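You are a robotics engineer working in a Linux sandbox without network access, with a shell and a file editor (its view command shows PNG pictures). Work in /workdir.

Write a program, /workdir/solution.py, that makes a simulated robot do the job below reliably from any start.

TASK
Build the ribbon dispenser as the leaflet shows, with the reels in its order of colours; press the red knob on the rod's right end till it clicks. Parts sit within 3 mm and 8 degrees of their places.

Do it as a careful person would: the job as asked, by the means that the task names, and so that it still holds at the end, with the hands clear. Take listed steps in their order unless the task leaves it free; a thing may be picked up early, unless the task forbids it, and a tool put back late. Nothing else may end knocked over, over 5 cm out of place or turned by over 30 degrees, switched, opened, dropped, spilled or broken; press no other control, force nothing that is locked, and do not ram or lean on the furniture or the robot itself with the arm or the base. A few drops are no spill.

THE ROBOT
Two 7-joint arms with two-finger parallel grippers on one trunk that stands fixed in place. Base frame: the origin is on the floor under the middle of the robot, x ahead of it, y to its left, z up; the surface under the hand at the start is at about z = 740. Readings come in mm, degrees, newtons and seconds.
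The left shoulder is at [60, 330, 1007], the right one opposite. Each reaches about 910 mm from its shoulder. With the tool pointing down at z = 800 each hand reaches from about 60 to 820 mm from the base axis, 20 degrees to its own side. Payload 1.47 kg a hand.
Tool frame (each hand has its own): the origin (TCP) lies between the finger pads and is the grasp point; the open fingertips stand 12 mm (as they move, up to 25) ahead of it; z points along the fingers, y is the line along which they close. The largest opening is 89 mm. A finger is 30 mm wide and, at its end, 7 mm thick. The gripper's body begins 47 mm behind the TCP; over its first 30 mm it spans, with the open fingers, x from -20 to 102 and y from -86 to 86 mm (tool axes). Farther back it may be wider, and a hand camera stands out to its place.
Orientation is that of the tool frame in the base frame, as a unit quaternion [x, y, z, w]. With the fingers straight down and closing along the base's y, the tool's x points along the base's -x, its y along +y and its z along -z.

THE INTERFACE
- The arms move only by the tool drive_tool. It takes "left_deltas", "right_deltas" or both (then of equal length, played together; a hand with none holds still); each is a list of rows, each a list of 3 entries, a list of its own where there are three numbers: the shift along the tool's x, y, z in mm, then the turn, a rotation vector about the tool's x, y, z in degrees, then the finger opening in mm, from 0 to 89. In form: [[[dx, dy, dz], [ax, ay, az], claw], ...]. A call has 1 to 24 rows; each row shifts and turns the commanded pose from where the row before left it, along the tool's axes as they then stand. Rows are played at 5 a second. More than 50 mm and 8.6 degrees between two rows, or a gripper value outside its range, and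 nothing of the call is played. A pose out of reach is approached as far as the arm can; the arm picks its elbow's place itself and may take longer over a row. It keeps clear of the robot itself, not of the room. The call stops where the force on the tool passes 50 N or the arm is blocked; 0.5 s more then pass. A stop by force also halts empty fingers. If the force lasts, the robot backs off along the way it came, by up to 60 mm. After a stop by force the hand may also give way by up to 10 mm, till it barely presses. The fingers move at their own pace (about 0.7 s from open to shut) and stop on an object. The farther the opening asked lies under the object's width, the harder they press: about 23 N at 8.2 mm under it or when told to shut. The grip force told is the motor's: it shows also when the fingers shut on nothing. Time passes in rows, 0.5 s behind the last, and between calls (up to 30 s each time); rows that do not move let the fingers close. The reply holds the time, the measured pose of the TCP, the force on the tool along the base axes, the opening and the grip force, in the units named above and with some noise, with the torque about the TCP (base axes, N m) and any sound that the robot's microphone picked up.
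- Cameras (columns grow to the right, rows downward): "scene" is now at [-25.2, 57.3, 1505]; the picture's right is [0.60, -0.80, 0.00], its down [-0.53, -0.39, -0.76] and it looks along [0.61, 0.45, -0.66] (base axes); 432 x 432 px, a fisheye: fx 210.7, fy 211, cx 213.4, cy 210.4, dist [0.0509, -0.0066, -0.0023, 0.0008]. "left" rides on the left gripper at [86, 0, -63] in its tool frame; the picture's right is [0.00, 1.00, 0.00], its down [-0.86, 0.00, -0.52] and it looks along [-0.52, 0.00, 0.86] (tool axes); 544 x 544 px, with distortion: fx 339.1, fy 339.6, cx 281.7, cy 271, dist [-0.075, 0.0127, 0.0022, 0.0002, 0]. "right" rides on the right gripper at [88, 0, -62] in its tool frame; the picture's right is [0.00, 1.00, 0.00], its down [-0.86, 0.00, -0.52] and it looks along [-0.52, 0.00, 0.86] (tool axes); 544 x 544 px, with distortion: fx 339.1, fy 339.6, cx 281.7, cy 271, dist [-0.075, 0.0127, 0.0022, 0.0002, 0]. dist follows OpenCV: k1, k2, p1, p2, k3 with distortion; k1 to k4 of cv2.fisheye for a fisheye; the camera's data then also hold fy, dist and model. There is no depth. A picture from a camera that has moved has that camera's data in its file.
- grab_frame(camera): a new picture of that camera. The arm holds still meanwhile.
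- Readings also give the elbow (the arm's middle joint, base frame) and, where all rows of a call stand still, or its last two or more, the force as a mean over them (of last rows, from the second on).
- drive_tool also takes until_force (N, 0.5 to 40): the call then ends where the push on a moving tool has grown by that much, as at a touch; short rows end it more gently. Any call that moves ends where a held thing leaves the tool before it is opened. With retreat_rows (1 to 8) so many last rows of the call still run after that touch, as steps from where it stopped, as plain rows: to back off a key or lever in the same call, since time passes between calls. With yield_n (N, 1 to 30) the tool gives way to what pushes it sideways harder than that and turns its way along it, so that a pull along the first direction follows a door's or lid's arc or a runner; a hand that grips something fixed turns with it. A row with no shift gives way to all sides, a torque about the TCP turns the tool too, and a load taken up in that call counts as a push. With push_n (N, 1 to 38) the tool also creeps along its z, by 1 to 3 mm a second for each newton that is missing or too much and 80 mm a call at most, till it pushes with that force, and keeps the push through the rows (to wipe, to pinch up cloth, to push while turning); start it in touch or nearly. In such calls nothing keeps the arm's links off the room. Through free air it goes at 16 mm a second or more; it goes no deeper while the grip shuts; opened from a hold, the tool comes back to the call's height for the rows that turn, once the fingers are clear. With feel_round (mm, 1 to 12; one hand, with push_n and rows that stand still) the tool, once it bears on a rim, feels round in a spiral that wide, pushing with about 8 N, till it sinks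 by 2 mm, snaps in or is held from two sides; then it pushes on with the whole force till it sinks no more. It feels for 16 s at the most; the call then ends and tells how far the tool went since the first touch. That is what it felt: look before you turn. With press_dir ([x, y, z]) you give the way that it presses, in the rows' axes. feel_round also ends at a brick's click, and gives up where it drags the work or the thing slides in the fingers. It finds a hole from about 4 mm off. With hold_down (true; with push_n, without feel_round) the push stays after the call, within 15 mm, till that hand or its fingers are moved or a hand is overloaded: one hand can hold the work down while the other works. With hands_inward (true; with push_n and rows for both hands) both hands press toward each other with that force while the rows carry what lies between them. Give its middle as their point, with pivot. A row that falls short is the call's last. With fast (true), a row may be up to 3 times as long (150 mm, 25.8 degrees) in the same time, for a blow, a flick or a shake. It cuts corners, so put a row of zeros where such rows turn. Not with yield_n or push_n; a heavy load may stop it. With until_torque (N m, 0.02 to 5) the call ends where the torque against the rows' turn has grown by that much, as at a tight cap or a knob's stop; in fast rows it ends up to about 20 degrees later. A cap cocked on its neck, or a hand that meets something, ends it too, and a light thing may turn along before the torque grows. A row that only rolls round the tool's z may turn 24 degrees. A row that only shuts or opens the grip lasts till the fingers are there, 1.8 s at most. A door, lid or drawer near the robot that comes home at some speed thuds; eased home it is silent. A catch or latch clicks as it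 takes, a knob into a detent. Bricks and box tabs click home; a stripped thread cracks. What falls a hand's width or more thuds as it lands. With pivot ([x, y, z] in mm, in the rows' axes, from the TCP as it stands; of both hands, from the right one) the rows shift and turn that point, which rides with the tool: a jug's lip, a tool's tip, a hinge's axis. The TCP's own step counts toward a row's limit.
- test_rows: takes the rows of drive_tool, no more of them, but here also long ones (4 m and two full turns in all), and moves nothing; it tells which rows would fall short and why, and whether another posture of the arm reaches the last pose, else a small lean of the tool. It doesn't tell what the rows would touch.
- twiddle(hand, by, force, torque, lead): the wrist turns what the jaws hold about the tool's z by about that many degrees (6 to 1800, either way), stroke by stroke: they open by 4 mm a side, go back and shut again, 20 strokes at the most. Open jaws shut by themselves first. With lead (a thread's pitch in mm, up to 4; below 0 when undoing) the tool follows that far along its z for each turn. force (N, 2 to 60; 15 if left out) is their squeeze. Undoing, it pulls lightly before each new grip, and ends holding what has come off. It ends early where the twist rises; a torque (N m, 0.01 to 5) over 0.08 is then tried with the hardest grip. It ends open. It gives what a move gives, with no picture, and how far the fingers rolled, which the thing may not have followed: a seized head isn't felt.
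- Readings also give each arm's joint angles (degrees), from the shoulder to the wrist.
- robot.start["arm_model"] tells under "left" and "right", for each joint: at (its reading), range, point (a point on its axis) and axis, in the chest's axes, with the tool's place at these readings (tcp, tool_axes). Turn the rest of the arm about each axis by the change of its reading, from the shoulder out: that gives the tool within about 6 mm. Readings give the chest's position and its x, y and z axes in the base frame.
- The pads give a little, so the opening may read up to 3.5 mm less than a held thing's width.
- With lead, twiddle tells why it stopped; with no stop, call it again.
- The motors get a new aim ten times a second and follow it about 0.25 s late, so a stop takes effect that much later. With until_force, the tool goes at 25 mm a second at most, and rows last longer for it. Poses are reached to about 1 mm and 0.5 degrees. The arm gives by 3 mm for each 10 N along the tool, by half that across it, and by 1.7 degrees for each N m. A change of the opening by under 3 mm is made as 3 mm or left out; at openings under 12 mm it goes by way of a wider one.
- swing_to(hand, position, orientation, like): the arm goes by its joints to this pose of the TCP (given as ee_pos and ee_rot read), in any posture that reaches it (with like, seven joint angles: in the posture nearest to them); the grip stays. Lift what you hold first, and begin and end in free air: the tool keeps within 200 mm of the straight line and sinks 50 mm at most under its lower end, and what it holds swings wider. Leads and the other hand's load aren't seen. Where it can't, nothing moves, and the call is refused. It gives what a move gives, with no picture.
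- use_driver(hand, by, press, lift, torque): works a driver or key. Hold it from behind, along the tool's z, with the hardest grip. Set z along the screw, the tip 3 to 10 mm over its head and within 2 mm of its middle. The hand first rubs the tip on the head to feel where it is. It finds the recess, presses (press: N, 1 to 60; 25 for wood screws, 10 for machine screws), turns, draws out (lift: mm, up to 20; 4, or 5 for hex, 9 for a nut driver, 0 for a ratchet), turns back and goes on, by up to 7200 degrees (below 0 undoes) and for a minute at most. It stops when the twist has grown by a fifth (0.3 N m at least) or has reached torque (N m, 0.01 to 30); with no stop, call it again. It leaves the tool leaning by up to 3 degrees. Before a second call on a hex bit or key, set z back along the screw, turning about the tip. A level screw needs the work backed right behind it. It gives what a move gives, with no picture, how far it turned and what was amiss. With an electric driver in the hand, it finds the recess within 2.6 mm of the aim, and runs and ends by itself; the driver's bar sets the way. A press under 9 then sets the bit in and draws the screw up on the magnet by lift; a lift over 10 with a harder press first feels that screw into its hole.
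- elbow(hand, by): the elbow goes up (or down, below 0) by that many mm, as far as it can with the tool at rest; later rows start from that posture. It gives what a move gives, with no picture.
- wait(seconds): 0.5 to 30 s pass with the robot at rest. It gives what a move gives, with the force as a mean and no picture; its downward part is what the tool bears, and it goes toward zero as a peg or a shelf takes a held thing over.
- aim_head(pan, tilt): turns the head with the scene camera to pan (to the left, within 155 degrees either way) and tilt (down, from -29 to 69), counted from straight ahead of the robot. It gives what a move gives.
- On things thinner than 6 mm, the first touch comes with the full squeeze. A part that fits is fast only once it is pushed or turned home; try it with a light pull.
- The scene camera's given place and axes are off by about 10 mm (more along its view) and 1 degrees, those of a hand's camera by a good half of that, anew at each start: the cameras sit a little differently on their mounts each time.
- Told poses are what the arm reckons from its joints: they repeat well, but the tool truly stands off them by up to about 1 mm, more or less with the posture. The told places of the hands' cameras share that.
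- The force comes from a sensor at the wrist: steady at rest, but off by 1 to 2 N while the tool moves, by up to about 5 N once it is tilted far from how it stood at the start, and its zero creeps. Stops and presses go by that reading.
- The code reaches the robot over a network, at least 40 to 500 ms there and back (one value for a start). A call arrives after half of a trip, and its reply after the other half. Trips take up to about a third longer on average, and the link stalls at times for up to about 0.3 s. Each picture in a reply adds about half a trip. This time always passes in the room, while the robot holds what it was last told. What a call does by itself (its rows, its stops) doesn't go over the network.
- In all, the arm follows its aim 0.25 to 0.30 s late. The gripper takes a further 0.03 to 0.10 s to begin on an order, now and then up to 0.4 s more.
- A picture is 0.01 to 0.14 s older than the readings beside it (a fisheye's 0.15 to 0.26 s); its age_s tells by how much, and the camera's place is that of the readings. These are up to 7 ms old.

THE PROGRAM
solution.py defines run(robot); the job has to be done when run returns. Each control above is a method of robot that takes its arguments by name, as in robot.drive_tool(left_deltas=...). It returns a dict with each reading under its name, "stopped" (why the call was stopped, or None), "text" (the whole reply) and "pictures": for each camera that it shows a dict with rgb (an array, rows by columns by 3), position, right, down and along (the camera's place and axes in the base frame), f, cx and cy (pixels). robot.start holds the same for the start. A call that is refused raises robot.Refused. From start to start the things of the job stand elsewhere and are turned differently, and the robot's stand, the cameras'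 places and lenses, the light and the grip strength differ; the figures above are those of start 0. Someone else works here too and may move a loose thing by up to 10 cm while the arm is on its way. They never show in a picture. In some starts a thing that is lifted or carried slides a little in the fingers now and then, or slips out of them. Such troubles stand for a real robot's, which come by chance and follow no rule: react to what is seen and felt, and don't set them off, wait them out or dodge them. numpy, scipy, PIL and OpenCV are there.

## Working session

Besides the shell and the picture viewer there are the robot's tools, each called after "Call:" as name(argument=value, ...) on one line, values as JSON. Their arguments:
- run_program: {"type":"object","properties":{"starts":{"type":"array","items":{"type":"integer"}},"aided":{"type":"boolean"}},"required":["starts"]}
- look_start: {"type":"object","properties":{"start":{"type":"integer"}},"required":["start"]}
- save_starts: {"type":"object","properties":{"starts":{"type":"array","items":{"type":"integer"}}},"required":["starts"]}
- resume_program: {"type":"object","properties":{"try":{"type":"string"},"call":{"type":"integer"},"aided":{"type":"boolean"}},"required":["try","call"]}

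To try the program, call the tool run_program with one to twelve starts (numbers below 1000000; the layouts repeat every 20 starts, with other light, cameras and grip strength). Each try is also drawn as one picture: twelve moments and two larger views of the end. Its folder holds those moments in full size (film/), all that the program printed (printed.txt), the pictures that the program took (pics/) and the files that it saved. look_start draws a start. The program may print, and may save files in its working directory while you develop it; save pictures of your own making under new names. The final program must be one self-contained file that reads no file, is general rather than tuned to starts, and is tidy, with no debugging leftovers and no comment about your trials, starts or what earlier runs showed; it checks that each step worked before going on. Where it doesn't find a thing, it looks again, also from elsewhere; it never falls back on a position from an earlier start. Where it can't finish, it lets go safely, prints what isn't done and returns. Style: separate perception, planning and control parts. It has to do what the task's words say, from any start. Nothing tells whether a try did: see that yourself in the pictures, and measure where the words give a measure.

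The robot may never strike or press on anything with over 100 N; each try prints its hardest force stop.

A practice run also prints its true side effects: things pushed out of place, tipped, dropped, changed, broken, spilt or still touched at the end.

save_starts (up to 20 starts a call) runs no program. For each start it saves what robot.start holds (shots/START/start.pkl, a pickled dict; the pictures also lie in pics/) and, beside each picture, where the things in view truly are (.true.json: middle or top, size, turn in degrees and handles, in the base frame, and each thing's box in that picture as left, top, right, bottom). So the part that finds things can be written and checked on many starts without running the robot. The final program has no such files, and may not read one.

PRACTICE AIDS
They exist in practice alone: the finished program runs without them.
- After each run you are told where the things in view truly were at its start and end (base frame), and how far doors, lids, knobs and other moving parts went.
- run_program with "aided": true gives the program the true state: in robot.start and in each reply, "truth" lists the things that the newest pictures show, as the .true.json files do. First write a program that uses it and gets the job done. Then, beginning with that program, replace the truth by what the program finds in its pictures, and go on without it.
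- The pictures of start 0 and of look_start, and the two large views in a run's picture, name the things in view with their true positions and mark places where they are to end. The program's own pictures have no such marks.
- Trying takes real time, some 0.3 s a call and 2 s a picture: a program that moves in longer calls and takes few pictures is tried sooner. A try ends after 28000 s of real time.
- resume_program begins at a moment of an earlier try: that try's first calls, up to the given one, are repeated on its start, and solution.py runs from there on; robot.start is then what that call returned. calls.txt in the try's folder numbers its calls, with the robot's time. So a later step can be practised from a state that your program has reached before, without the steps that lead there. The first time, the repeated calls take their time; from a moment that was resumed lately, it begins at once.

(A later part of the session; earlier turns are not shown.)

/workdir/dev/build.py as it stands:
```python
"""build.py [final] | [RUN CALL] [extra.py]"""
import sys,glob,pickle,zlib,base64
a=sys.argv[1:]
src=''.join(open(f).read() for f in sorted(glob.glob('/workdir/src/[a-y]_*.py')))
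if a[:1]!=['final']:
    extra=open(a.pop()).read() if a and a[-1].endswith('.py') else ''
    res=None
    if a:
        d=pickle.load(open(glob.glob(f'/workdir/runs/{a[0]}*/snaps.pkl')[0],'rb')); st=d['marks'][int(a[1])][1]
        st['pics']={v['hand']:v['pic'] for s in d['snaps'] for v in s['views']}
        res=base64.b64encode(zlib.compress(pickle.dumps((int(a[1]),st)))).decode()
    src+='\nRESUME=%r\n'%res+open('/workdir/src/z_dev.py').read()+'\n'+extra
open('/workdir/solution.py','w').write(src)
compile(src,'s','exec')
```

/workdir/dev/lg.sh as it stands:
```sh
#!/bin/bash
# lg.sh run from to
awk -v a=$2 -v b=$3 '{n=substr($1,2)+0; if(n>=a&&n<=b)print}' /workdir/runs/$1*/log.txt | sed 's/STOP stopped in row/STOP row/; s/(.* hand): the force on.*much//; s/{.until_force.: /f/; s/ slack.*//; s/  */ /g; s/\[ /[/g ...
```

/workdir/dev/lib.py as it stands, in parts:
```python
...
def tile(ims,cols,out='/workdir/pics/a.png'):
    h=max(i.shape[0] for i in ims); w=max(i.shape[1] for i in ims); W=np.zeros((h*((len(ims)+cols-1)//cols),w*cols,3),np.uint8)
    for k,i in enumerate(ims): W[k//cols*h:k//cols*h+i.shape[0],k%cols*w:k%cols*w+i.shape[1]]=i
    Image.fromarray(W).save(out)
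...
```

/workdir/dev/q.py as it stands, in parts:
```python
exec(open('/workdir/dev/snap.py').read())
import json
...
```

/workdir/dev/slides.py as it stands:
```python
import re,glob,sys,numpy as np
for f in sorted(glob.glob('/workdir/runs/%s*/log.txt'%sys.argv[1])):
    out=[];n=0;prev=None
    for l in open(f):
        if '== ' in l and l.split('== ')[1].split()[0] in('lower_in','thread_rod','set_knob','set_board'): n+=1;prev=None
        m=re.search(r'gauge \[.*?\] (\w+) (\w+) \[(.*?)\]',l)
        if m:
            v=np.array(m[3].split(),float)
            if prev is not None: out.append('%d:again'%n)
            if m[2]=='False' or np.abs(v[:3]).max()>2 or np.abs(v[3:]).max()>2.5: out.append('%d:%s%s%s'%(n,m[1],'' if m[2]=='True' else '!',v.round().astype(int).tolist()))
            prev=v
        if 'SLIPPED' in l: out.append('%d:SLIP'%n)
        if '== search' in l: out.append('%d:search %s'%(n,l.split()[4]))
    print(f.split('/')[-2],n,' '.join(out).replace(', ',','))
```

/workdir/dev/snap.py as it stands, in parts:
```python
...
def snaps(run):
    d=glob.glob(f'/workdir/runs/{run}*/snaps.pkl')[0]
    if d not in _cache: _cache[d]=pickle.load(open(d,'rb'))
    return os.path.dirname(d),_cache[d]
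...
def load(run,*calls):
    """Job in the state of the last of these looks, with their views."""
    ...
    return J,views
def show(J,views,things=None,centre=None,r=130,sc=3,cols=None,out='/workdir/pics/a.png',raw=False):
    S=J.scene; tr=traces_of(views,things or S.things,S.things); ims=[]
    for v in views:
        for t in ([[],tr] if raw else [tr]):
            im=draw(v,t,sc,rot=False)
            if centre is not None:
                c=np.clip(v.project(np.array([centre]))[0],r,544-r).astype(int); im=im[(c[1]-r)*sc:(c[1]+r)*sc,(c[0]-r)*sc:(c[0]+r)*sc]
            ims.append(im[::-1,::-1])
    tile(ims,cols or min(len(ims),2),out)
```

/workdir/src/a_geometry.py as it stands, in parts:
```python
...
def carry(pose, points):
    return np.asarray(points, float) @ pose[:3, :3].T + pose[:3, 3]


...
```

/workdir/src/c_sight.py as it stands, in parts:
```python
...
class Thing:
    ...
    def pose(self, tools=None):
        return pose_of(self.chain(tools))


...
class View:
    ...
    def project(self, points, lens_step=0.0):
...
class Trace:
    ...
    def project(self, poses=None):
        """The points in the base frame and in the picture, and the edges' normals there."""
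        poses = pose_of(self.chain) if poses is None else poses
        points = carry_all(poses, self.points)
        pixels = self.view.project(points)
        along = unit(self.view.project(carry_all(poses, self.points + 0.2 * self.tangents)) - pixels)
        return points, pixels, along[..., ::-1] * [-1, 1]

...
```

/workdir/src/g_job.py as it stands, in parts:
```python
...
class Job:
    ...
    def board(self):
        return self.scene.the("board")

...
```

```bash
cd /workdir; sed -n 301,600p src/g_*.py
```

```text
        tail = inverse(part.pose(tools)) @ tools[hand][0].pose
        return lambda pose: self.board.pose() @ pose @ tail

    def bring(self, hand, part, waiting, points, yaw):
        """Holds a part at a pose on the board and gauges it there, with these points of the board in view."""
        for aside in (0, 0, -25, 25, 0):
            tool = self.board.pose() @ waiting @ inverse(part.link.pose)
            if apart(tool, self.arms.aim[hand])[0] > 15:
                self.move(hand, raised(tool, 18))
            self.arms.feel(hand, tool)
            tool_for = self.gauge(hand, part, points, yaw + aside)
            if tool_for and apart(tool_for(waiting), self.arms.aim[hand])[0] < 15:
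                return tool_for
        raise Trouble(f"the {part.kind} is not seen between the fingers")

    def confirm(self, hand, part):
        """Makes sure that a part is seen where it was put."""
        views, place = self.look(hand), part.link.mean
        for yaw in (70, 110, None):
            if not self.scene.follow(views, self.board):
                self.search(self.board)
            elif self.scene.sees(views, part) and self.in_place(part, place):
                return
            if yaw:
                self.retire(OTHER[hand])
                views = self.watch_board(hand, carry(place, part.shape.core), yaw, 35)
        raise Lost(part)

    def in_place(self, part, place):
        """Whether a part is within 3 mm and 8 degrees of a place. Till the click, rod and knob may stand out a little."""
        along = 3 if self.clicked or part.kind not in ("rod", "knob") else 10
        for way in GRIPS[part.kind].ways:
            miss = untwist(inverse(self.board.pose() @ place @ way) @ part.pose())
            if np.linalg.norm(miss[:3] / [along, 3, 3]) < 1 and np.linalg.norm(miss[3:]) < 8:
                return True
        return False

    def done(self, part, place):
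        """Whether a part is on the board at this place. One that has fallen into it counts."""
        if part.parent is self.scene.table and self.in_place(part, place):
            part.put(self.board, inverse(self.board.pose()) @ part.pose(), ON_BOARD[part.kind])
        return part.parent is self.board and apart(part.link.pose, place)[0] < PITCH / 2

    def board_stays(self, hand, before):
        """Tells from a new picture whether the board still stands where it did."""
        return self.scene.follow(self.look(hand), self.board) and apart(before, self.board.pose())[0] < 3.5

    def set_board(self):
        """Turns the board's front to the robot, at a site that leaves room for both hands."""
        board, grip, planner = self.board, GRIPS["board"], self.planner
        if self.site is not None and sum(apart(self.site, board.pose())) < 20:
            return
        site = self.site = planner.site()
        if sum(apart(site, board.pose())) < 1:
            return
        boxes = planner.fixtures([board])
        hand, hold = min(((hand, hold) for hand in HANDS for _, hold in grip.holds), key=lambda option: sum(
            planner.best_way(option[0], pose, grip.ways, option[1], grip.opening, boxes)[0] for pose in (board.pose(), site)))
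        self.take(hand, board, lambda: (grip, np.eye(4), hold))
        self.move(hand, raised(site, 20) @ hold)
        self.arms.feel(hand, raised(site, -4) @ hold, force=4, step=4)
        self.let_go(hand, board, self.scene.table, inverse(self.scene.table.pose()) @ site, ON_TABLE)
        self.move(hand, backed(site @ hold, HOVER + 30), OPEN)
        if not self.scene.follow(self.look(hand), board):
            self.search(board)

    def fetch(self, part, place):
        """Gets a part into a hand, by way of the other if need be. Returns the hand, and the place as it suits that."""
        planner, hands = self.planner, HANDEDNESS[part.kind]
        plans = [(price, hand, hand, place) for hand, price in hands.items()]
        plans += [(HANDING_ON + price / 5, hand, OTHER[hand], None) for hand, price in hands.items()]
        least, chosen = HOPELESS, plans[0]
        for price, hand, first, goal in plans:
            cost, grip, _, _ = planner.grasp(first, part, goal, least - price)
            if grip:
                least, chosen = price + cost, (price, hand, first, goal)
        _, hand, first, goal = chosen
        grip = self.take(first, part, lambda: planner.grasp(first, part, goal)[1:])
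        if first != hand:
            self.hand_on(first, grip.release, part, place)
        return hand, place @ planner.place_way(hand, part, place, self.hold[hand])[1]

    def lower_in(self, part, place):
        """Takes a part and lowers it into its place on the board."""
        waiting, side, gate, offsets = APPROACH[part.kind]
        hand, place = self.fetch(part, place)
        waiting = shift(*waiting) @ place
        points = np.vstack([carry(waiting, part.shape.core[:60]), carry(place, part.shape.core[:20])])
        for _ in range(ATTEMPTS):
            tool_for, before = self.bring(hand, part, waiting, points, 90 + side * SIDE[hand]), self.board.pose()
            tools = [tool_for(shift(x + self.leaning(part, place), y) @ place) for x, y in offsets]
            self.arms.feel(hand, tool_for(waiting))
            if self.peck(hand, tools, gate) and self.board_stays(OTHER[hand], before):
                self.let_go(hand, part, self.board, place, ON_BOARD[part.kind])
                return self.confirm(OTHER[hand], part)
            self.arms.glide(hand, [raised(self.arms.aim[hand], gate), raised(tool_for(waiting), 20)], step=8)
        raise Trouble(f"the {part.kind} does not go into its place")

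    def peck(self, hand, tools, gate):
        """Comes gently down to each of these poses in turn, from the gate's height. Tells whether one was reached."""
        for tool in tools:
            self.arms.feel(hand, raised(tool, gate), raised(tool, -3), step=3.5)
            short = self.arms.pose(hand)[2, 3] - tool[2, 3]
            if short < 2 or short > gate:
                return short < 2
        return False

    def leaning(self, part, place):
        """How far along the board the tops of the plates on both sides of a reel's place lean."""
        tops = [carry(plate.link.pose, [0, 0, 50])[0] - place[0, 3] for plate in self.scene.load(self.board)
                if plate.kind in ("cheek", "divider") and abs(plate.link.pose[0, 3] - place[0, 3]) < PITCH]
        return np.clip(np.mean(tops), -1.2, 1.2) if part.kind == "reel" else 0.0

    # The steps of the leaflet

    def set_plates(self):
        """Sets the cheeks, then the dividers. While the board's middle is free, it can be put back if it was moved."""
        for kind, slot in PLATES:
            if not any(self.done(part, SLOTS[slot]) for part in self.scene.all_of(kind)):
                if len(self.scene.load(self.board)) < 3:
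                    self.set_board()
                spare = [part for part in self.scene.all_of(kind) if part.parent is not self.board]
                self.lower_in(min(spare, key=lambda part: (part.parent is not self.scene.table, part.pose()[0, 3])),
                              SLOTS[slot])

    def set_reels(self):
        for reel, bay in zip(self.order, BAYS):
            if not self.done(reel, bay):
                self.lower_in(reel, bay)

    def thread_rod(self):
        """Pushes the rod in from the left while the other hand watches that the board stays."""
        arms, rod = self.arms, self.scene.the("rod")
        if self.done(rod, ROD_PLACE):
            return
        place, shaft = self.fetch(rod, ROD_PLACE)[1], ROD_HALF - ROD_NECK
        waiting = shift(-shaft - 12) @ place
        points = carry(waiting, np.linspace(0, 100, 30)[:, None] * [1, 0, 0] + [0, 0, 5])
        for y, z in OFFSETS:
            tool_for, target = self.bring("left", rod, waiting, points, 90), shift(0, y, z) @ place
            tip, along = carry(rod.link.pose, [ROD_HALF, 0, 0]), self.board.pose()[:3, 0]
            arms.trim("left", tool_for(shift(-shaft - 3) @ target), -3 * along, 0.5, tip)
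            self.watch_board("right", BOARD_FRONT, 90, 50)
            if self.push_rod([tool_for(shift(-out) @ target) for out in (163, 132, 101, 70, 39, 8, 0)]):
                self.let_go("left", rod, self.board, place, ON_BOARD["rod"])
                return self.confirm("right", rod)
            arms.glide("left", [tool_for(waiting)], step=8)
        raise Trouble("the rod does not go through")

    def push_rod(self, strokes):
        """Goes from pose to pose, each a plate farther. Tells whether the rod went in and not the board along."""
        self.scene.follow(self.look("right"), self.board)
        start = self.board.pose()
        for tool in strokes[:-1]:
            self.arms.feel("left", tool, step=6)
            if not self.board_stays("right", start) or apart(tool, self.arms.pose("left"))[0] > 3:
                return False
        self.arms.feel("left", strokes[-1], force=3, step=3)
        return True

    def set_knob(self):
        """Slides the knob over the rod's tip, while the other hand's shut fingers back the rod's head."""
        arms, rod, knob = self.arms, self.scene.the("rod"), self.scene.the("knob")
        if self.done(knob, KNOB_PLACE):
            return
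        place = self.fetch(knob, KNOB_PLACE)[1]
        waiting = shift(50, 0, 10) @ place
        points = carry(waiting, circle(-KNOB_HALF - 1, 8)[::4])
        for y, z in OFFSETS:
            tool_for = self.bring("right", knob, waiting, points, 30)
            tip = carry(rod.link.pose, [ROD_HALF, 0, 0])
            target = shift(0, y + tip[1] - place[1, 3], z + tip[2] - place[2, 3]) @ place
            arms.feel("right", tool_for(shift(24) @ target))
            self.close_in("left", ROD_PLACE @ BACKSTOP)
            arms.trim("right", tool_for(shift(18) @ target), 3 * self.board.pose()[:3, 0], 0.6)
            arms.feel("right", tool_for(shift(2.5) @ target), force=6, step=2)
            if apart(tool_for(target), arms.pose("right"))[0] < 6:
                arms.set_claw("right", GRIPS["knob"].release)
                knob.put(self.board, shift(2) @ place, ON_BOARD["knob"])
                arms.glide("right", [tool_for(shift(32) @ place)], step=10)
                return
            arms.glide("right", [tool_for(shift(30) @ target)], step=5)
            self.draw_back("left")
        raise Trouble("the knob does not go on the rod")

    def close_in(self, hand, pose):
        """Brings the shut fingers from outside to a pose at the board's end."""
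        tool, outside = (self.board.pose() @ shift(-SIDE[hand] * out) @ pose for out in (0, 12))
        if apart(outside, self.arms.aim[hand])[0] > 25:
            self.move(hand, raised(outside, 45), 0)
        self.arms.set_claw(hand, 0)
        self.arms.feel(hand, outside, tool, force=6, step=4)

    def draw_back(self, hand):
        outside = shift(*-SIDE[hand] * 10 * self.board.pose()[:3, 0]) @ self.arms.aim[hand]
        self.arms.glide(hand, [outside, raised(outside, 50)], step=12)

    def press_knob(self):
        """Presses the knob home between the shut fingers of both hands, till it clicks."""
        knob = self.scene.the("knob")
        for _ in range(3):
            if self.clicked:
                return
            snaps = self.arms.snaps
            self.close_in("left", ROD_PLACE @ BACKSTOP)
            self.close_in("right", shift(2) @ KNOB_PLACE @ PUSHER)
            self.arms.squeeze()
            self.clicked = self.arms.snaps > snaps
            for hand in HANDS:
                self.draw_back(hand)
            knob.put(self.board, KNOB_PLACE, ON_BOARD["knob"])
            self.watch_board("right", carry(KNOB_PLACE, knob.shape.core), 110, 35)
            self.confirm("right", knob)
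        if not self.clicked:
            raise Trouble("the knob does not click")

    def set_bar(self):
        if not self.done(self.scene.the("bar"), BAR_PLACE):
            self.lower_in(self.scene.the("bar"), BAR_PLACE)

    def inspect(self):
        """Looks at the dispenser from both sides, and makes sure that each part is in its place."""
        scene, views, parts = self.scene, [], self.scene.load(self.board)
        for hand in HANDS:
            self.retire(OTHER[hand])
            views += self.watch_board(hand, BOARD_FRONT + 30 * UP, 90 + SIDE[hand] * 35, 40)
        if not scene.follow(views, self.board):
            self.search(self.board)
        for part in parts:
            if not self.in_place(part, min(ALL_PLACES[part.kind], key=lambda place: apart(place, part.link.pose)[0])):
                raise Trouble(f"a {part.kind} is not in its place")

    # The whole

    def build(self):
        """Goes through the steps. After a mishap the lost thing is sought, and what is still to do is taken up again."""
        self.survey()
        lost = None
        for _ in range(MISHAPS):
            try:
                if lost:
                    self.recover(lost)
                for step in (self.set_plates, self.set_reels, self.thread_rod, self.set_knob, self.press_knob,
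                             self.set_bar, self.inspect):
                    step()
                return
            except Slipped as slip:
                lost = self.planner.held_by(slip.hand)
            except Lost as loss:
                lost = loss.part
        raise Trouble("too much has gone astray")

    def leave(self):
        """Sets down what the hands still hold, and takes them out of the way."""
        for hand in HANDS:
            part = self.planner.held_by(hand)
            if self.arms.holding.pop(hand, None):
                tool = self.planner.clear_spot(hand)
                self.get_to(hand, raised(tool, 40), 0)
                self.arms.feel(hand, raised(self.arms.aim[hand], self.scene.height - 3 - self.planner.lowest(hand)))
                self.arms.set_claw(hand, min(self.arms.width(hand) + 12, OPEN))
                self.arms.glide(hand, [backed(self.arms.aim[hand], 50)], step=12)
            if part:
                self.scene.things.remove(part)
        for hand in HANDS:
            self.retire(hand)

    def undone(self):
        """Words for what is not yet on the board."""
        if not self.order:
            return ["everything"]
        wanted = {kind: len(places) for kind, places in ALL_PLACES.items()}
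        for part in self.scene.load(self.board):
            wanted[part.kind] -= 1
        return [f"{count} x {kind}" for kind, count in wanted.items() if count] + ["the knob's click"] * (not self.clicked)


def run(robot):
    job = Job(robot)
    try:
        job.build()
    except (Trouble, robot.Refused) as trouble:
        print(f"Stopped: {trouble}. Not done: {', '.join(job.undone()) or 'nothing else'}.")
    finally:
        job.leave()
```

```bash
cd /workdir; python3 dev/build.py; cp -r src src_v4; ls runs | tail -3; sed -i "s/in('lower_in','thread_rod','set_knob','set_board')/in('fetch',)/" dev/slides.py
```

```text
017_start30
017_start31
017_start32
```

Call:
run_program(starts=[27,29,33,34], aided=true)

```text
start 27: the program ran to its end; ended at 876 s after 501 calls; force stops 0; side effects: none; picture: runs/018_start27/film.png
truly, at the start (base frame, mm): dispenser board middle [470.0, -11.0, 750.0], turned 60.0 degrees; end cheek middle [320.0, -192.0, 771.0], turned -6.0 degrees; reel divider middle [284.0, -173.0, 771.0], turned -6.0 degrees; reel divider middle [360.0, -180.0, 771.0], turned -6.0 degrees; reel divider middle [398.0, -184.0, 771.0], turned -6.0 degrees; reel divider middle [473.0, -192.0, 771.0], turned -6.0 degrees; end cheek middle [434.0, -203.0, 771.0], turned -6.0 degrees; ribbon reel middle [431.0, 149.0, 778.0], turned -4.0 degrees; ribbon reel middle [269.0, 161.0, 778.0], turned 176.0 degrees; ribbon reel middle [485.0, 145.0, 778.0], turned 176.0 degrees; ribbon reel middle [377.0, 153.0, 778.0], turned 176.0 degrees; ribbon reel middle [323.0, 157.0, 778.0], turned 176.0 degrees; reel rod middle [332.0, 0.0, 764.0], turned -178.0 degrees; guide bar middle [268.0, -5.0, 764.0], turned -178.0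 degrees; rod knob middle [300.0, -4.0, 759.0], turned -178.0 degrees; reel holder middle [377.0, 153.0, 747.0], turned -4.0 degrees
truly, at the end (base frame, mm): dispenser board middle [470.0, -13.0, 750.0], turned -90.0 degrees; end cheek middle [466.0, -90.0, 771.0], turned -90.0 degrees; reel divider middle [482.0, 34.0, 771.0], turned 90.0 degrees; reel divider middle [482.0, 2.0, 771.0], turned 90.0 degrees; reel divider middle [482.0, -28.0, 771.0], turned 90.0 degrees; reel divider middle [482.0, -60.0, 771.0], turned 90.0 degrees; end cheek middle [467.0, 64.0, 771.0], turned -90.0 degrees; ribbon reel middle [481.0, 49.0, 784.0], turned -180.0 degrees; ribbon reel middle [481.0, 16.0, 784.0], turned 1.0 degrees; ribbon reel middle [481.0, -13.0, 784.0], turned -180.0 degrees; ribbon reel middle [481.0, -46.0, 784.0], turned 0.0 degrees; ribbon reel middle [481.0, -75.0, 784.0], turned -180.0 degrees; reel rod middle [481.0, -11.0, 784.0], turned 180.0 degrees; guide bar middle [439.0, -14.0, 767.0], turned 0.0 degrees; rod knob middle [481.0, -105.0, 784.0], turned 0.0 degrees; bobbin middle [302.0, -470.0, 759.0], turned 90.0 degrees
truly, parts that move: teal mailer lid turns from 90 (shut) to 0 (open) degrees: -0 at the start, -0 to -0 on the way, -0 at the end; teal mailer right inner wall turns from 90 (shut) to 0 (open) degrees: -0 at the start, -0 to -0 on the way, -0 at the end; teal mailer right back ear turns from 90 (shut) to 0 (open) degrees: 0 at the start, 0 to 0 on the way, 0 at the end; teal mailer right lid wing turns from 90 (shut) to 0 (open) degrees: 0 at the start, 0 to 0 on the way, 0 at the end
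[501 876] end real 1771 cpu 127

start 29: the program ran to its end; ended at 846 s after 501 calls; force stops 0; side effects: none; picture: runs/018_start29/film.png
truly, at the start (base frame, mm): dispenser board middle [479.0, 35.0, 750.0], turned 161.0 degrees; end cheek middle [414.0, -195.0, 771.0], turned -5.0 degrees; reel divider middle [377.0, -177.0, 771.0], turned -5.0 degrees; reel divider middle [453.0, -184.0, 771.0], turned -5.0 degrees; reel divider middle [491.0, -187.0, 771.0], turned -5.0 degrees; reel divider middle [567.0, -194.0, 771.0], turned -5.0 degrees; end cheek middle [527.0, -205.0, 771.0], turned -5.0 degrees; ribbon reel middle [455.0, 178.0, 778.0], turned -14.0 degrees; ribbon reel middle [297.0, 217.0, 778.0], turned 166.0 degrees; ribbon reel middle [507.0, 164.0, 778.0], turned 166.0 degrees; ribbon reel middle [402.0, 191.0, 778.0], turned 166.0 degrees; ribbon reel middle [350.0, 204.0, 778.0], turned 166.0 degrees; reel rod middle [328.0, -25.0, 764.0], turned -168.0 degrees; guide bar middle [266.0, -41.0, 764.0], turned -168.0 degrees; rod knob middle [297.0, -34.0, 759.0], turned -168.0 degrees; reel holder middle [402.0, 191.0, 747.0], turned -14.0 degrees
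truly, at the end (base frame, mm): dispenser board middle [479.0, 9.0, 750.0], turned -89.0 degrees; end cheek middle [477.0, -69.0, 771.0], turned -89.0 degrees; reel divider middle [490.0, 55.0, 771.0], turned 91.0 degrees; reel divider middle [491.0, 24.0, 771.0], turned 91.0 degrees; reel divider middle [491.0, -7.0, 771.0], turned 91.0 degrees; reel divider middle [491.0, -38.0, 771.0], turned 91.0 degrees; end cheek middle [475.0, 86.0, 771.0], turned -89.0 degrees; ribbon reel middle [490.0, 69.0, 784.0], turned -179.0 degrees; ribbon reel middle [490.0, 40.0, 784.0], turned -180.0 degrees; ribbon reel middle [490.0, 9.0, 784.0], turned -179.0 degrees; ribbon reel middle [491.0, -22.0, 784.0], turned -179.0 degrees; ribbon reel middle [491.0, -53.0, 784.0], turned -179.0 degrees; reel rod middle [490.0, 12.0, 784.0], turned -180.0 degrees; guide bar middle [448.0, 9.0, 767.0], turned 1.0 degrees; rod knob middle [491.0, -82.0, 783.0], turned 178.0 degrees; bobbin middle [302.0, -470.0, 759.0], turned 90.0 degrees
truly, parts that move: teal mailer right inner wall turns from 90 (shut) to 0 (open) degrees: -0 at the start, -0 to -0 on the way, -0 at the end; teal mailer right back ear turns from 90 (shut) to 0 (open) degrees: 0 at the start, 0 to 0 on the way, 0 at the end; teal mailer right lid wing turns from 90 (shut) to 0 (open) degrees: 0 at the start, 0 to 0 on the way, 0 at the end
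[501 846] end real 1715 cpu 110

start 33: the program ran to its end; ended at 957 s after 490 calls; force stops 0; side effects: none; picture: runs/018_start33/film.png
truly, at the start (base frame, mm): dispenser board middle [503.0, 47.0, 750.0], turned -88.0 degrees; end cheek middle [380.0, -161.0, 771.0], turned -7.0 degrees; reel divider middle [344.0, -141.0, 771.0], turned -7.0 degrees; reel divider middle [420.0, -150.0, 771.0], turned -7.0 degrees; reel divider middle [457.0, -155.0, 771.0], turned -7.0 degrees; reel divider middle [533.0, -164.0, 771.0], turned -7.0 degrees; end cheek middle [493.0, -175.0, 771.0], turned -7.0 degrees; ribbon reel middle [448.0, 234.0, 778.0], turned 7.0 degrees; ribbon reel middle [287.0, 215.0, 778.0], turned -173.0 degrees; ribbon reel middle [502.0, 240.0, 778.0], turned -173.0 degrees; ribbon reel middle [395.0, 228.0, 778.0], turned -173.0 degrees; ribbon reel middle [341.0, 221.0, 778.0], turned -173.0 degrees; reel rod middle [325.0, 13.0, 764.0], turned -165.0 degrees; guide bar middle [264.0, -7.0, 764.0], turned -165.0 degrees; rod knob middle [295.0, 2.0, 759.0], turned -165.0 degrees; reel holder middle [395.0, 228.0, 747.0], turned 7.0 degrees
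truly, at the end (base frame, mm): dispenser board middle [505.0, 47.0, 750.0], turned -88.0 degrees; end cheek middle [503.0, -31.0, 771.0], turned -88.0 degrees; reel divider middle [515.0, 94.0, 771.0], turned 92.0 degrees; reel divider middle [516.0, 63.0, 771.0], turned 92.0 degrees; reel divider middle [517.0, 32.0, 771.0], turned 92.0 degrees; reel divider middle [518.0, 1.0, 771.0], turned 92.0 degrees; end cheek middle [499.0, 124.0, 771.0], turned -88.0 degrees; ribbon reel middle [514.0, 109.0, 784.0], turned -178.0 degrees; ribbon reel middle [515.0, 78.0, 784.0], turned 2.0 degrees; ribbon reel middle [516.0, 47.0, 784.0], turned -175.0 degrees; ribbon reel middle [517.0, 16.0, 784.0], turned -178.0 degrees; ribbon reel middle [518.0, -15.0, 784.0], turned -178.0 degrees; reel rod middle [515.0, 49.0, 784.0], turned -178.0 degrees; guide bar middle [474.0, 47.0, 767.0], turned 2.0 degrees; rod knob middle [518.0, -44.0, 784.0], turned 169.0 degrees; bobbin middle [302.0, -420.0, 759.0], turned 90.0 degrees
truly, parts that move: teal mailer right inner wall turns from 90 (shut) to 0 (open) degrees: -0 at the start, -0 to -0 on the way, -0 at the end; teal mailer right lid wing turns from 90 (shut) to 0 (open) degrees: 0 at the start, 0 to 0 on the way, 0 at the end
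[490 957] end real 1819 cpu 107

start 34: the program ran to its end; ended at 843 s after 489 calls; force stops 0; side effects: none; picture: runs/018_start34/film.png
truly, at the start (base frame, mm): dispenser board middle [496.0, -43.0, 750.0], turned 178.0 degrees; end cheek middle [313.0, -229.0, 771.0], turned -2.0 degrees; reel divider middle [275.0, -213.0, 771.0], turned -2.0 degrees; reel divider middle [351.0, -215.0, 771.0], turned -2.0 degrees; reel divider middle [389.0, -216.0, 771.0], turned -2.0 degrees; reel divider middle [465.0, -219.0, 771.0], turned -2.0 degrees; end cheek middle [427.0, -233.0, 771.0], turned -2.0 degrees; ribbon reel middle [465.0, 170.0, 778.0], turned 2.0 degrees; ribbon reel middle [303.0, 163.0, 778.0], turned -178.0 degrees; ribbon reel middle [519.0, 172.0, 778.0], turned -178.0 degrees; ribbon reel middle [411.0, 168.0, 778.0], turned -178.0 degrees; ribbon reel middle [357.0, 165.0, 778.0], turned -178.0 degrees; reel rod middle [333.0, -4.0, 764.0], turned -159.0 degrees; guide bar middle [274.0, -30.0, 764.0], turned -159.0 degrees; rod knob middle [304.0, -19.0, 759.0], turned -159.0 degrees; upright holder middle [370.0, -216.0, 747.0], turned -2.0 degrees
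truly, at the end (base frame, mm): dispenser board middle [498.0, -46.0, 750.0], turned -90.0 degrees; end cheek middle [494.0, -123.0, 771.0], turned -90.0 degrees; reel divider middle [510.0, 0.0, 771.0], turned -90.0 degrees; reel divider middle [510.0, -31.0, 771.0], turned -90.0 degrees; reel divider middle [510.0, -61.0, 771.0], turned -90.0 degrees; reel divider middle [509.0, -92.0, 771.0], turned -90.0 degrees; end cheek middle [495.0, 31.0, 771.0], turned -90.0 degrees; ribbon reel middle [510.0, 15.0, 784.0], turned 180.0 degrees; ribbon reel middle [510.0, -17.0, 784.0], turned 115.0 degrees; ribbon reel middle [509.0, -47.0, 784.0], turned 165.0 degrees; ribbon reel middle [509.0, -78.0, 784.0], turned 0.0 degrees; ribbon reel middle [509.0, -108.0, 784.0], turned 180.0 degrees; reel rod middle [509.0, -44.0, 784.0], turned 179.0 degrees; guide bar middle [468.0, -46.0, 767.0], turned 0.0 degrees; rod knob middle [508.0, -138.0, 783.0], turned 168.0 degrees; bobbin middle [302.0, -470.0, 759.0], turned 90.0 degrees
truly, parts that move: teal mailer lid turns from 90 (shut) to 0 (open) degrees: -0 at the start, -0 to -0 on the way, -0 at the end; teal mailer right inner wall turns from 90 (shut) to 0 (open) degrees: -0 at the start, -0 to -0 on the way, -0 at the end; teal mailer right back ear turns from 90 (shut) to 0 (open) degrees: 0 at the start, 0 to 0 on the way, 0 at the end; teal mailer right lid wing turns from 90 (shut) to 0 (open) degrees: 0 at the start, 0 to 0 on the way, 0 at the end; teal mailer right outer wall turns from 90 (shut) to 0 (open) degrees: -0 at the start, -0 to -0 on the way, -0 at the end
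[489 843] end real 1708 cpu 130
```

```bash
cd /workdir; python3 dev/slides.py 018; for r in runs/018*; do echo $r; grep -E "STOP|False|cannot|short|recover|search" $r/log.txt | grep -v "until_force" | cut -c1-160; done; grep "grasp" runs/018_start34/log.txt | cut -c1-120 | uniq
```

```text
018_start27 15 2:cheek[0,2,-3,2,0,0] 10:SLIP 14:knob[0,0,2,0,-1,0]
018_start29 14 1:cheek[0,1,-10,1,0,0] 3:divider[0,1,-3,0,0,0] 4:divider[0,1,-4,2,0,0] 5:divider[0,1,-5,1,0,0] 12:rod[0,0,-3,0,1,0] 12:again
018_start33 14 14:bar[0,0,2,0,0,0]
018_start34 14 
runs/018_start27
[300 505] == recover reel real 1047 cpu 73
[423 731] follow [423] rod holder False [302.3  -4.5 740.1] yaw -88.5 moved [0. 0. 0.] agree 0.21 slack [-0.   -0.01  0.04  0.    0.02  0.  ]
runs/018_start29
runs/018_start33
runs/018_start34
[349 580] route left short 0.41402360964977447
[396 669] sees [396] rod False [ 0.44 -0.13 -0.22  0.   -0.11  0.07] agree 0.17
[401 677] sees [401] rod False [ 0.42 -0.21 -0.12 -0.   -0.04  0.06] agree 0.08
[56 97] grasp right cheek  cost 1.8 tilt 0 hold [ -0.   0.  47.   0.   0. -90.]
[83 139] grasp right cheek  cost 2.0 tilt 1 hold [ -0.   0.  51.   0.   0. -90.]
[112 187] grasp right divider  cost 1.4 tilt 0 hold [ -0.   0.  47.   0.   0. -90.]
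[139 224] grasp right divider  cost 1.8 tilt 0 hold [ -0.   0.  47.   0.   0. -90.]
[167 264] grasp right divider  cost 1.4 tilt 1 hold [ -0.   0.  47.   0.   0. -90.]
[192 300] grasp right divider  cost 1.4 tilt 1 hold [ -0.   0.  47.   0.   0. -90.]
[220 341] grasp left reel  cost 4.8 tilt 0 hold [-0.  0.  5.  0.  0.  0.]
[246 393] grasp left reel  cost 3.5 tilt 0 hold [ 0.  0. -0.  0.  0.  0.]
[273 443] grasp left reel  cost 2.5 tilt 10 hold [-0.  0. -0.  0. 10.  0.]
[299 492] grasp left reel  cost 2.5 tilt 10 hold [-0.  0. -0.  0. 10.  0.]
[324 534] grasp left reel  cost 6.5 tilt 0 hold [-0.  0. 10.  0.  0.  0.]
[349 580] grasp left rod  cost 14.0 tilt 0 hold [-97.  -0.  11.   0.   0. 180.]
[405 681] grasp right knob  cost 9.5 tilt 0 hold [  8.  -0.  16.   0.   0. 180.]
[451 766] grasp left bar  cost 8.2 tilt 0 hold [-0.  0. 20.  0.  0.  0.]
```

View /workdir/runs/018_start34/film.png

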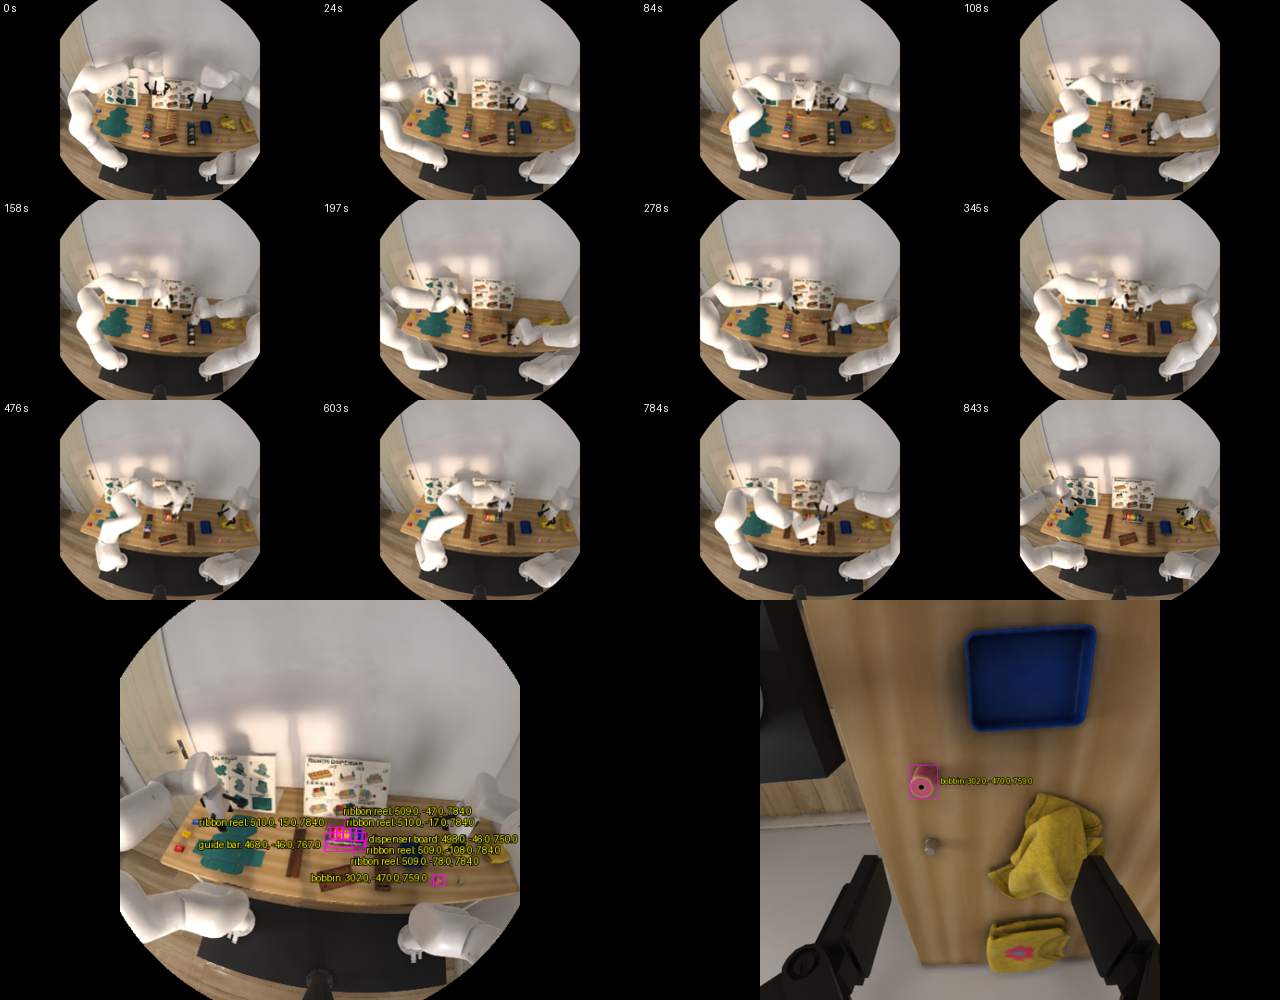

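```bash
cd /workdir; dev/lg.sh 018_start27 290 345; cat > dev/ends.py <<'E'
# ends.py RUNPREFIX: last two hand pictures of each run, cropped about the board
import sys
exec(open('/workdir/dev/snap.py').read())
ims=[]
for d in sorted(glob.glob('/workdir/runs/%s*'%sys.argv[1])):
    run=os.path.basename(d)
    _,D=snaps(run+'/..//'+run) if 0 else (d,pickle.load(open(d+'/snaps.pkl','rb')))
    ns=[v['n'] for s in D['snaps'] for v in s['views']][-2:]
    J,views=load(run,*ns)
    for v in views:
        c=np.clip(v.project(carry(J.board.pose(),[[0,0,30]]))[0],150,544-150).astype(int)
        im=np.ascontiguousarray(v.rgb[c[1]-110:c[1]+110,c[0]-150:c[0]+150][::-1,::-1]); cv2.putText(im,run[4:],(3,14),0,0.45,(255,255,255)); ims.append(im)
tile(ims,4,'/workdir/pics/a.png')
E
python3 dev/ends.py 018
```

```text
[290 491] l 18 p [365.9 154. 846.6] e [0.4 -0.3 -0. 0.1 0.2 -0.1] F [0.34 0.26 -0.28] w 88.8 
[291 491] follow [291] reel holder True [378.1 153.1 740.1] yaw 175.6 moved [-0.58 0.22 0.1 ] agree 0.85
[291 491] sees [291] reel True [-0.17 0.04 0.16 -0. 0.04 -0.06] agree 0.83
[292 492] l 3 p [368.7 154.3 831.1] e [-0.2 0.5 -0.2 0.1 0.2 -0.1] F [0.5 0.1 -0.4] w 70.0 
[293 492] follow [293] reel holder True [378.1 153.1 740.1] yaw 175.6 moved [0.05 0.03 0.01] agree 0.85
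[293 492] sees [293] reel True [-0.03 0.01 0.05 0. 0.1 -0.05] agree 0.83
[294 496] l 7 f4.0} p [377.9 152.5 780.7] e [0.3 -0.6 0. -0.1 -0.5 -0.1] F [0.3 0. -0.3] w 70.0 
[295 496] follow [295] reel holder True [378.2 152.9 740.1] yaw 175.6 moved [-0.14 0.12 -0.02] agree 0.87
[295 496] sees [295] reel True [-0.06 0.04 0.09 -0. 0.03 0.02] agree 0.82
[296 497] l 2 f4.0} p [377.5 152.7 777.7] e [-0.8 -0.2 -0.1 0. 0.1 -0. ] F [0.5 0.2 -0.3] w 70.0 
[297 498] l 3 p [378.5 152.7 778.2] e [0.8 -0.1 0.5 0. 0.1 -0. ] F [0.41 0.31 -0.09] w 55.6 
[298 501] l 10 p [378.2 153.1 786. ] e [-0.1 0.4 -0.1 0. 0. -0. ] F [0.28 0.2 -0.75] w 55.6 
[299 504] l 10 p [378.3 152.7 800.2] e [0.1 -0.3 0.2 0. 0. -0. ] F [0.41 0.18 -0.8 ] w 55.6 
[300 505] SLIPPED left [378. 153. 816.] stopped in row 3 (left hand): the held thing left the tool; the commanded pose is now the measured one
[300 505] == recover reel real 1047 cpu 73
[301 506] l 3 p [378. 153. 815.7] e [-0.3 0.2 -0. -0.1 0.1 -0. ] F [0.41 0.15 -0.43] w 0.0 
[302 508] l 3 p [378.3 152.5 866.1] e [0.2 -0.4 0.4 -0.1 0. -0. ] F [0.4 0.1 -0.5] w 0.0 
[303 511] r 15 p [370.8 -420.9 980. ] e [0.8 -0.9 -0.1 0.1 -0.1 0. ] F [0. -0.3 -0.3] w 88.8 
[306 516] l 13 p [387.2 105.6 919.9] e [-0.2 0.4 -0.1 -0.2 0.2 -0.1] F [0.21 0.19 -0.1 ] w 88.8 
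[309 520] l 12 p [334.9 131.5 919.6] e [0.3 -0.1 -0.4 -0.1 -0.3 -0.1] F [0.14 0.21 0.08] w 88.8 
[311 523] l 9 p [370.2 420.2 981.3] e [0.2 0.2 1.2 -0.2 0. -0.1] F [0.2 -0.1 -0.2] w 88.8 
[314 529] r 17 p [372.4 169.6 926.1] e [-1.1 1. 0.5 0.1 0.1 0.2] F [0.02 0.13 -0.54] w 88.8 
[317 533] r 13 p [330.2 151.7 920.1] e [0.4 0.3 0.1 -0.2 -0.2 -0.1] F [-0.01 -0.12 -0.59] w 88.8 
[318 533] follow [318, 310] reel holder True [377.6 152.6 740.1] yaw 175.7 moved [0.6 0.43 0.07] agree 0.83
[318 533] seek [307, 310, 315, 318] reel green True [359.4 154. 776.5] x [0.99 -0.08 0.14] z [-0.14 0.01 0.99] agree 0.73 truth [359. 154. 777.]
[318 533] == fetch reel real 1097 cpu 79
[318 533] grasp left reel cost 1.9 tilt 2 hold [0. 0. -0. 0. -10. 0.]
[318 533] grasp left reel cost 1.9 tilt 2 hold [0. 0. -0. 0. -10. 0.]
[319 542] r 16 p [371.7 -420.5 981. ] e [1.7 -0.5 0.9 -0.1 -0.1 -0.4] F [0.1 -0.4 -0.3] w 88.8 
[320 546] l 15 p [361.3 153.3 845.8] e [-0.6 -0.5 -0.2 0. 0.1 0.3] F [0.2 -0.02 0.15] w 88.8 
[321 546] sees [321] reel True [1.12 0.06 0.49 0.1 -0.28 -0.06] agree 0.89
[322 548] l 3 p [361.5 153.7 830.5] e [-0.6 -0.1 -0.5 0.1 0. -0.1] F [0.2 0.4 0.2] w 70.0 
[323 548] sees [323] reel True [1.09 -0.04 0.72 -0.03 -0.06 -0.13] agree 0.89
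[324 551] l 7 f4.0} p [360.4 154.2 779. ] e [-0.1 0.3 -0.9 0. -0.3 -0.3] F [0. 0.2 0.2] w 70.0 
[325 551] sees [325] reel True [1.01 0.22 0.7 0.81 -0.17 0.08] agree 0.83
[326 552] l 2 p [360.4 154.4 777.4] e [0.1 0.2 0.5 -0.2 0. 0.1] F [0.2 0.1 0.2] w 70.0 
[327 554] l 2 f4.0} p [360.5 154.4 777.6] e [0.2 0.2 0.7 -0.2 0. 0.1] F [0.1 0.2 0.3] w 70.0 
[328 555] l 3 p [360.9 154.2 777.1] e [0.4 -0.1 -0.3 0.1 0. 0.1] F [0.17 0.21 0.21] w 55.2 
[329 558] l 10 p [360.7 153.5 784.2] e [-0.1 -0.7 -1. 0. 0. -0.1] F [0.1 0.21 -0.09] w 55.2 
[330 560] l 10 p [360.4 153.1 798.4] e [-0.3 -0.6 -0.1 0. 0. 0.1] F [0.18 0.32 -0.17] w 55.2 
[331 562] l 3 p [360.5 153.1 814.4] e [0. -0.2 -0. 0. -0. -0.1] F [0.1 0.2 0.1] w 55.2 
[333 568] l 20 p [481.9 -43.9 852. ] e [-0.4 0. -0.7 0.1 0. 0. ] F [0.22 0.12 -0.2 ] w 55.2 
[334 569] l 5 f4.0} p [482.5 -43.5 834.7] e [0.2 0.4 0. -0.1 0. 0. ] F [0.1 0.2 0.3] w 55.2 
[336 574] r 16 p [305.4 -43.5 958.9] e [1.6 1. -0.3 0.4 -0. 0.2] F [-0.11 0.03 -0.59] w 88.8 
[339 575] follow [338, 339] board True [470.1 -13.3 740.1] yaw -90.0 moved [0.24 -1.04 -0.28] agree 0.70
[339 575] gauge [338, 339] reel True [-0.41 -0. 1.03 -0. 0.1 -0.23] agree 0.00 0.91
[340 577] l 2 f4.0} p [481.7 -43.6 833.9] e [0.8 0.2 0.2 -0.1 0.1 -0. ] F [0.2 0.3 0.1] w 55.2 
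[341 582] l 18 f4.0} p [480.3 -44.4 783.1] e [-0.6 -0.7 3.4 0.1 0.1 -0.2] F [1. 0.3 0.5] w 55.2 STOP row 18 (left hand): the force on the tool changed by as muc
[342 582] follow [342] board True [471.1 -13.2 740.1] yaw -89.9 moved [-0.09 0.88 0.12] agree 0.62
[343 584] l 3 p [480.1 -44.4 783.2] e [-0.4 -0.2 0.1 -0. -0. 0.1] F [0.33 0.27 0.38] w 66.0 
[344 585] l 6 p [480.2 -53.2 832.4] e [-0. -0.1 -0. 0.1 0.1 0. ] F [0.3 0.2 0.3] w 66.0 
[345 585] follow [345] board True [470.9 -13.3 740.1] yaw -89.9 moved [0.09 -0.2 0.05] agree 0.60
[345 585] sees [345] reel True [-0.21 0.22 -0.16 -0. 0.5 0.42] agree 0.41
[345 585] == fetch reel real 1192 cpu 84
[345 585] grasp left reel cost 5.6 tilt 0 hold [-0. 0. 5. 0. 0. 0.]
[345 585] grasp left reel cost 5.6 tilt 0 hold [-0. 0. 5. 0. 0. 0.]
```

View /workdir/pics/a.png

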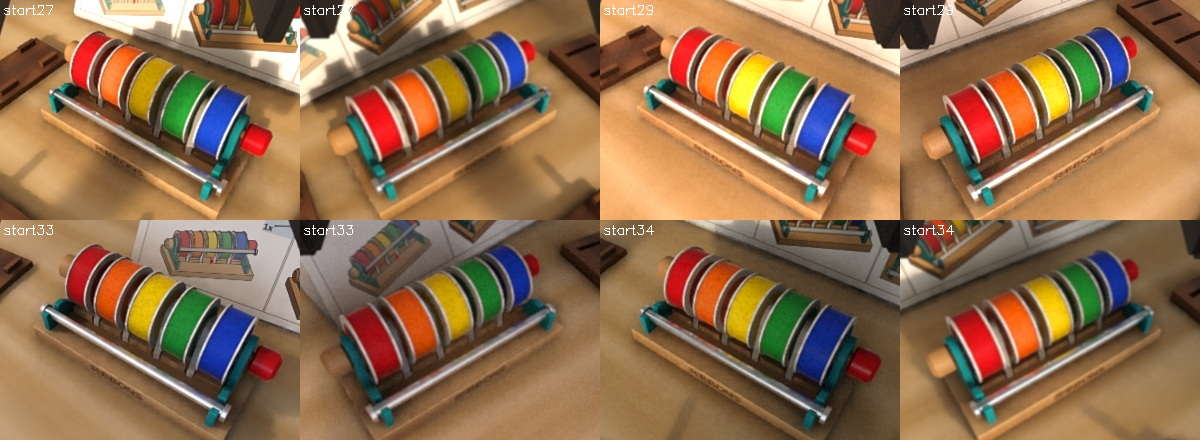

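```bash
cd /workdir; python3 dev/build.py dev/sab.py
```

```text
(no output)
```

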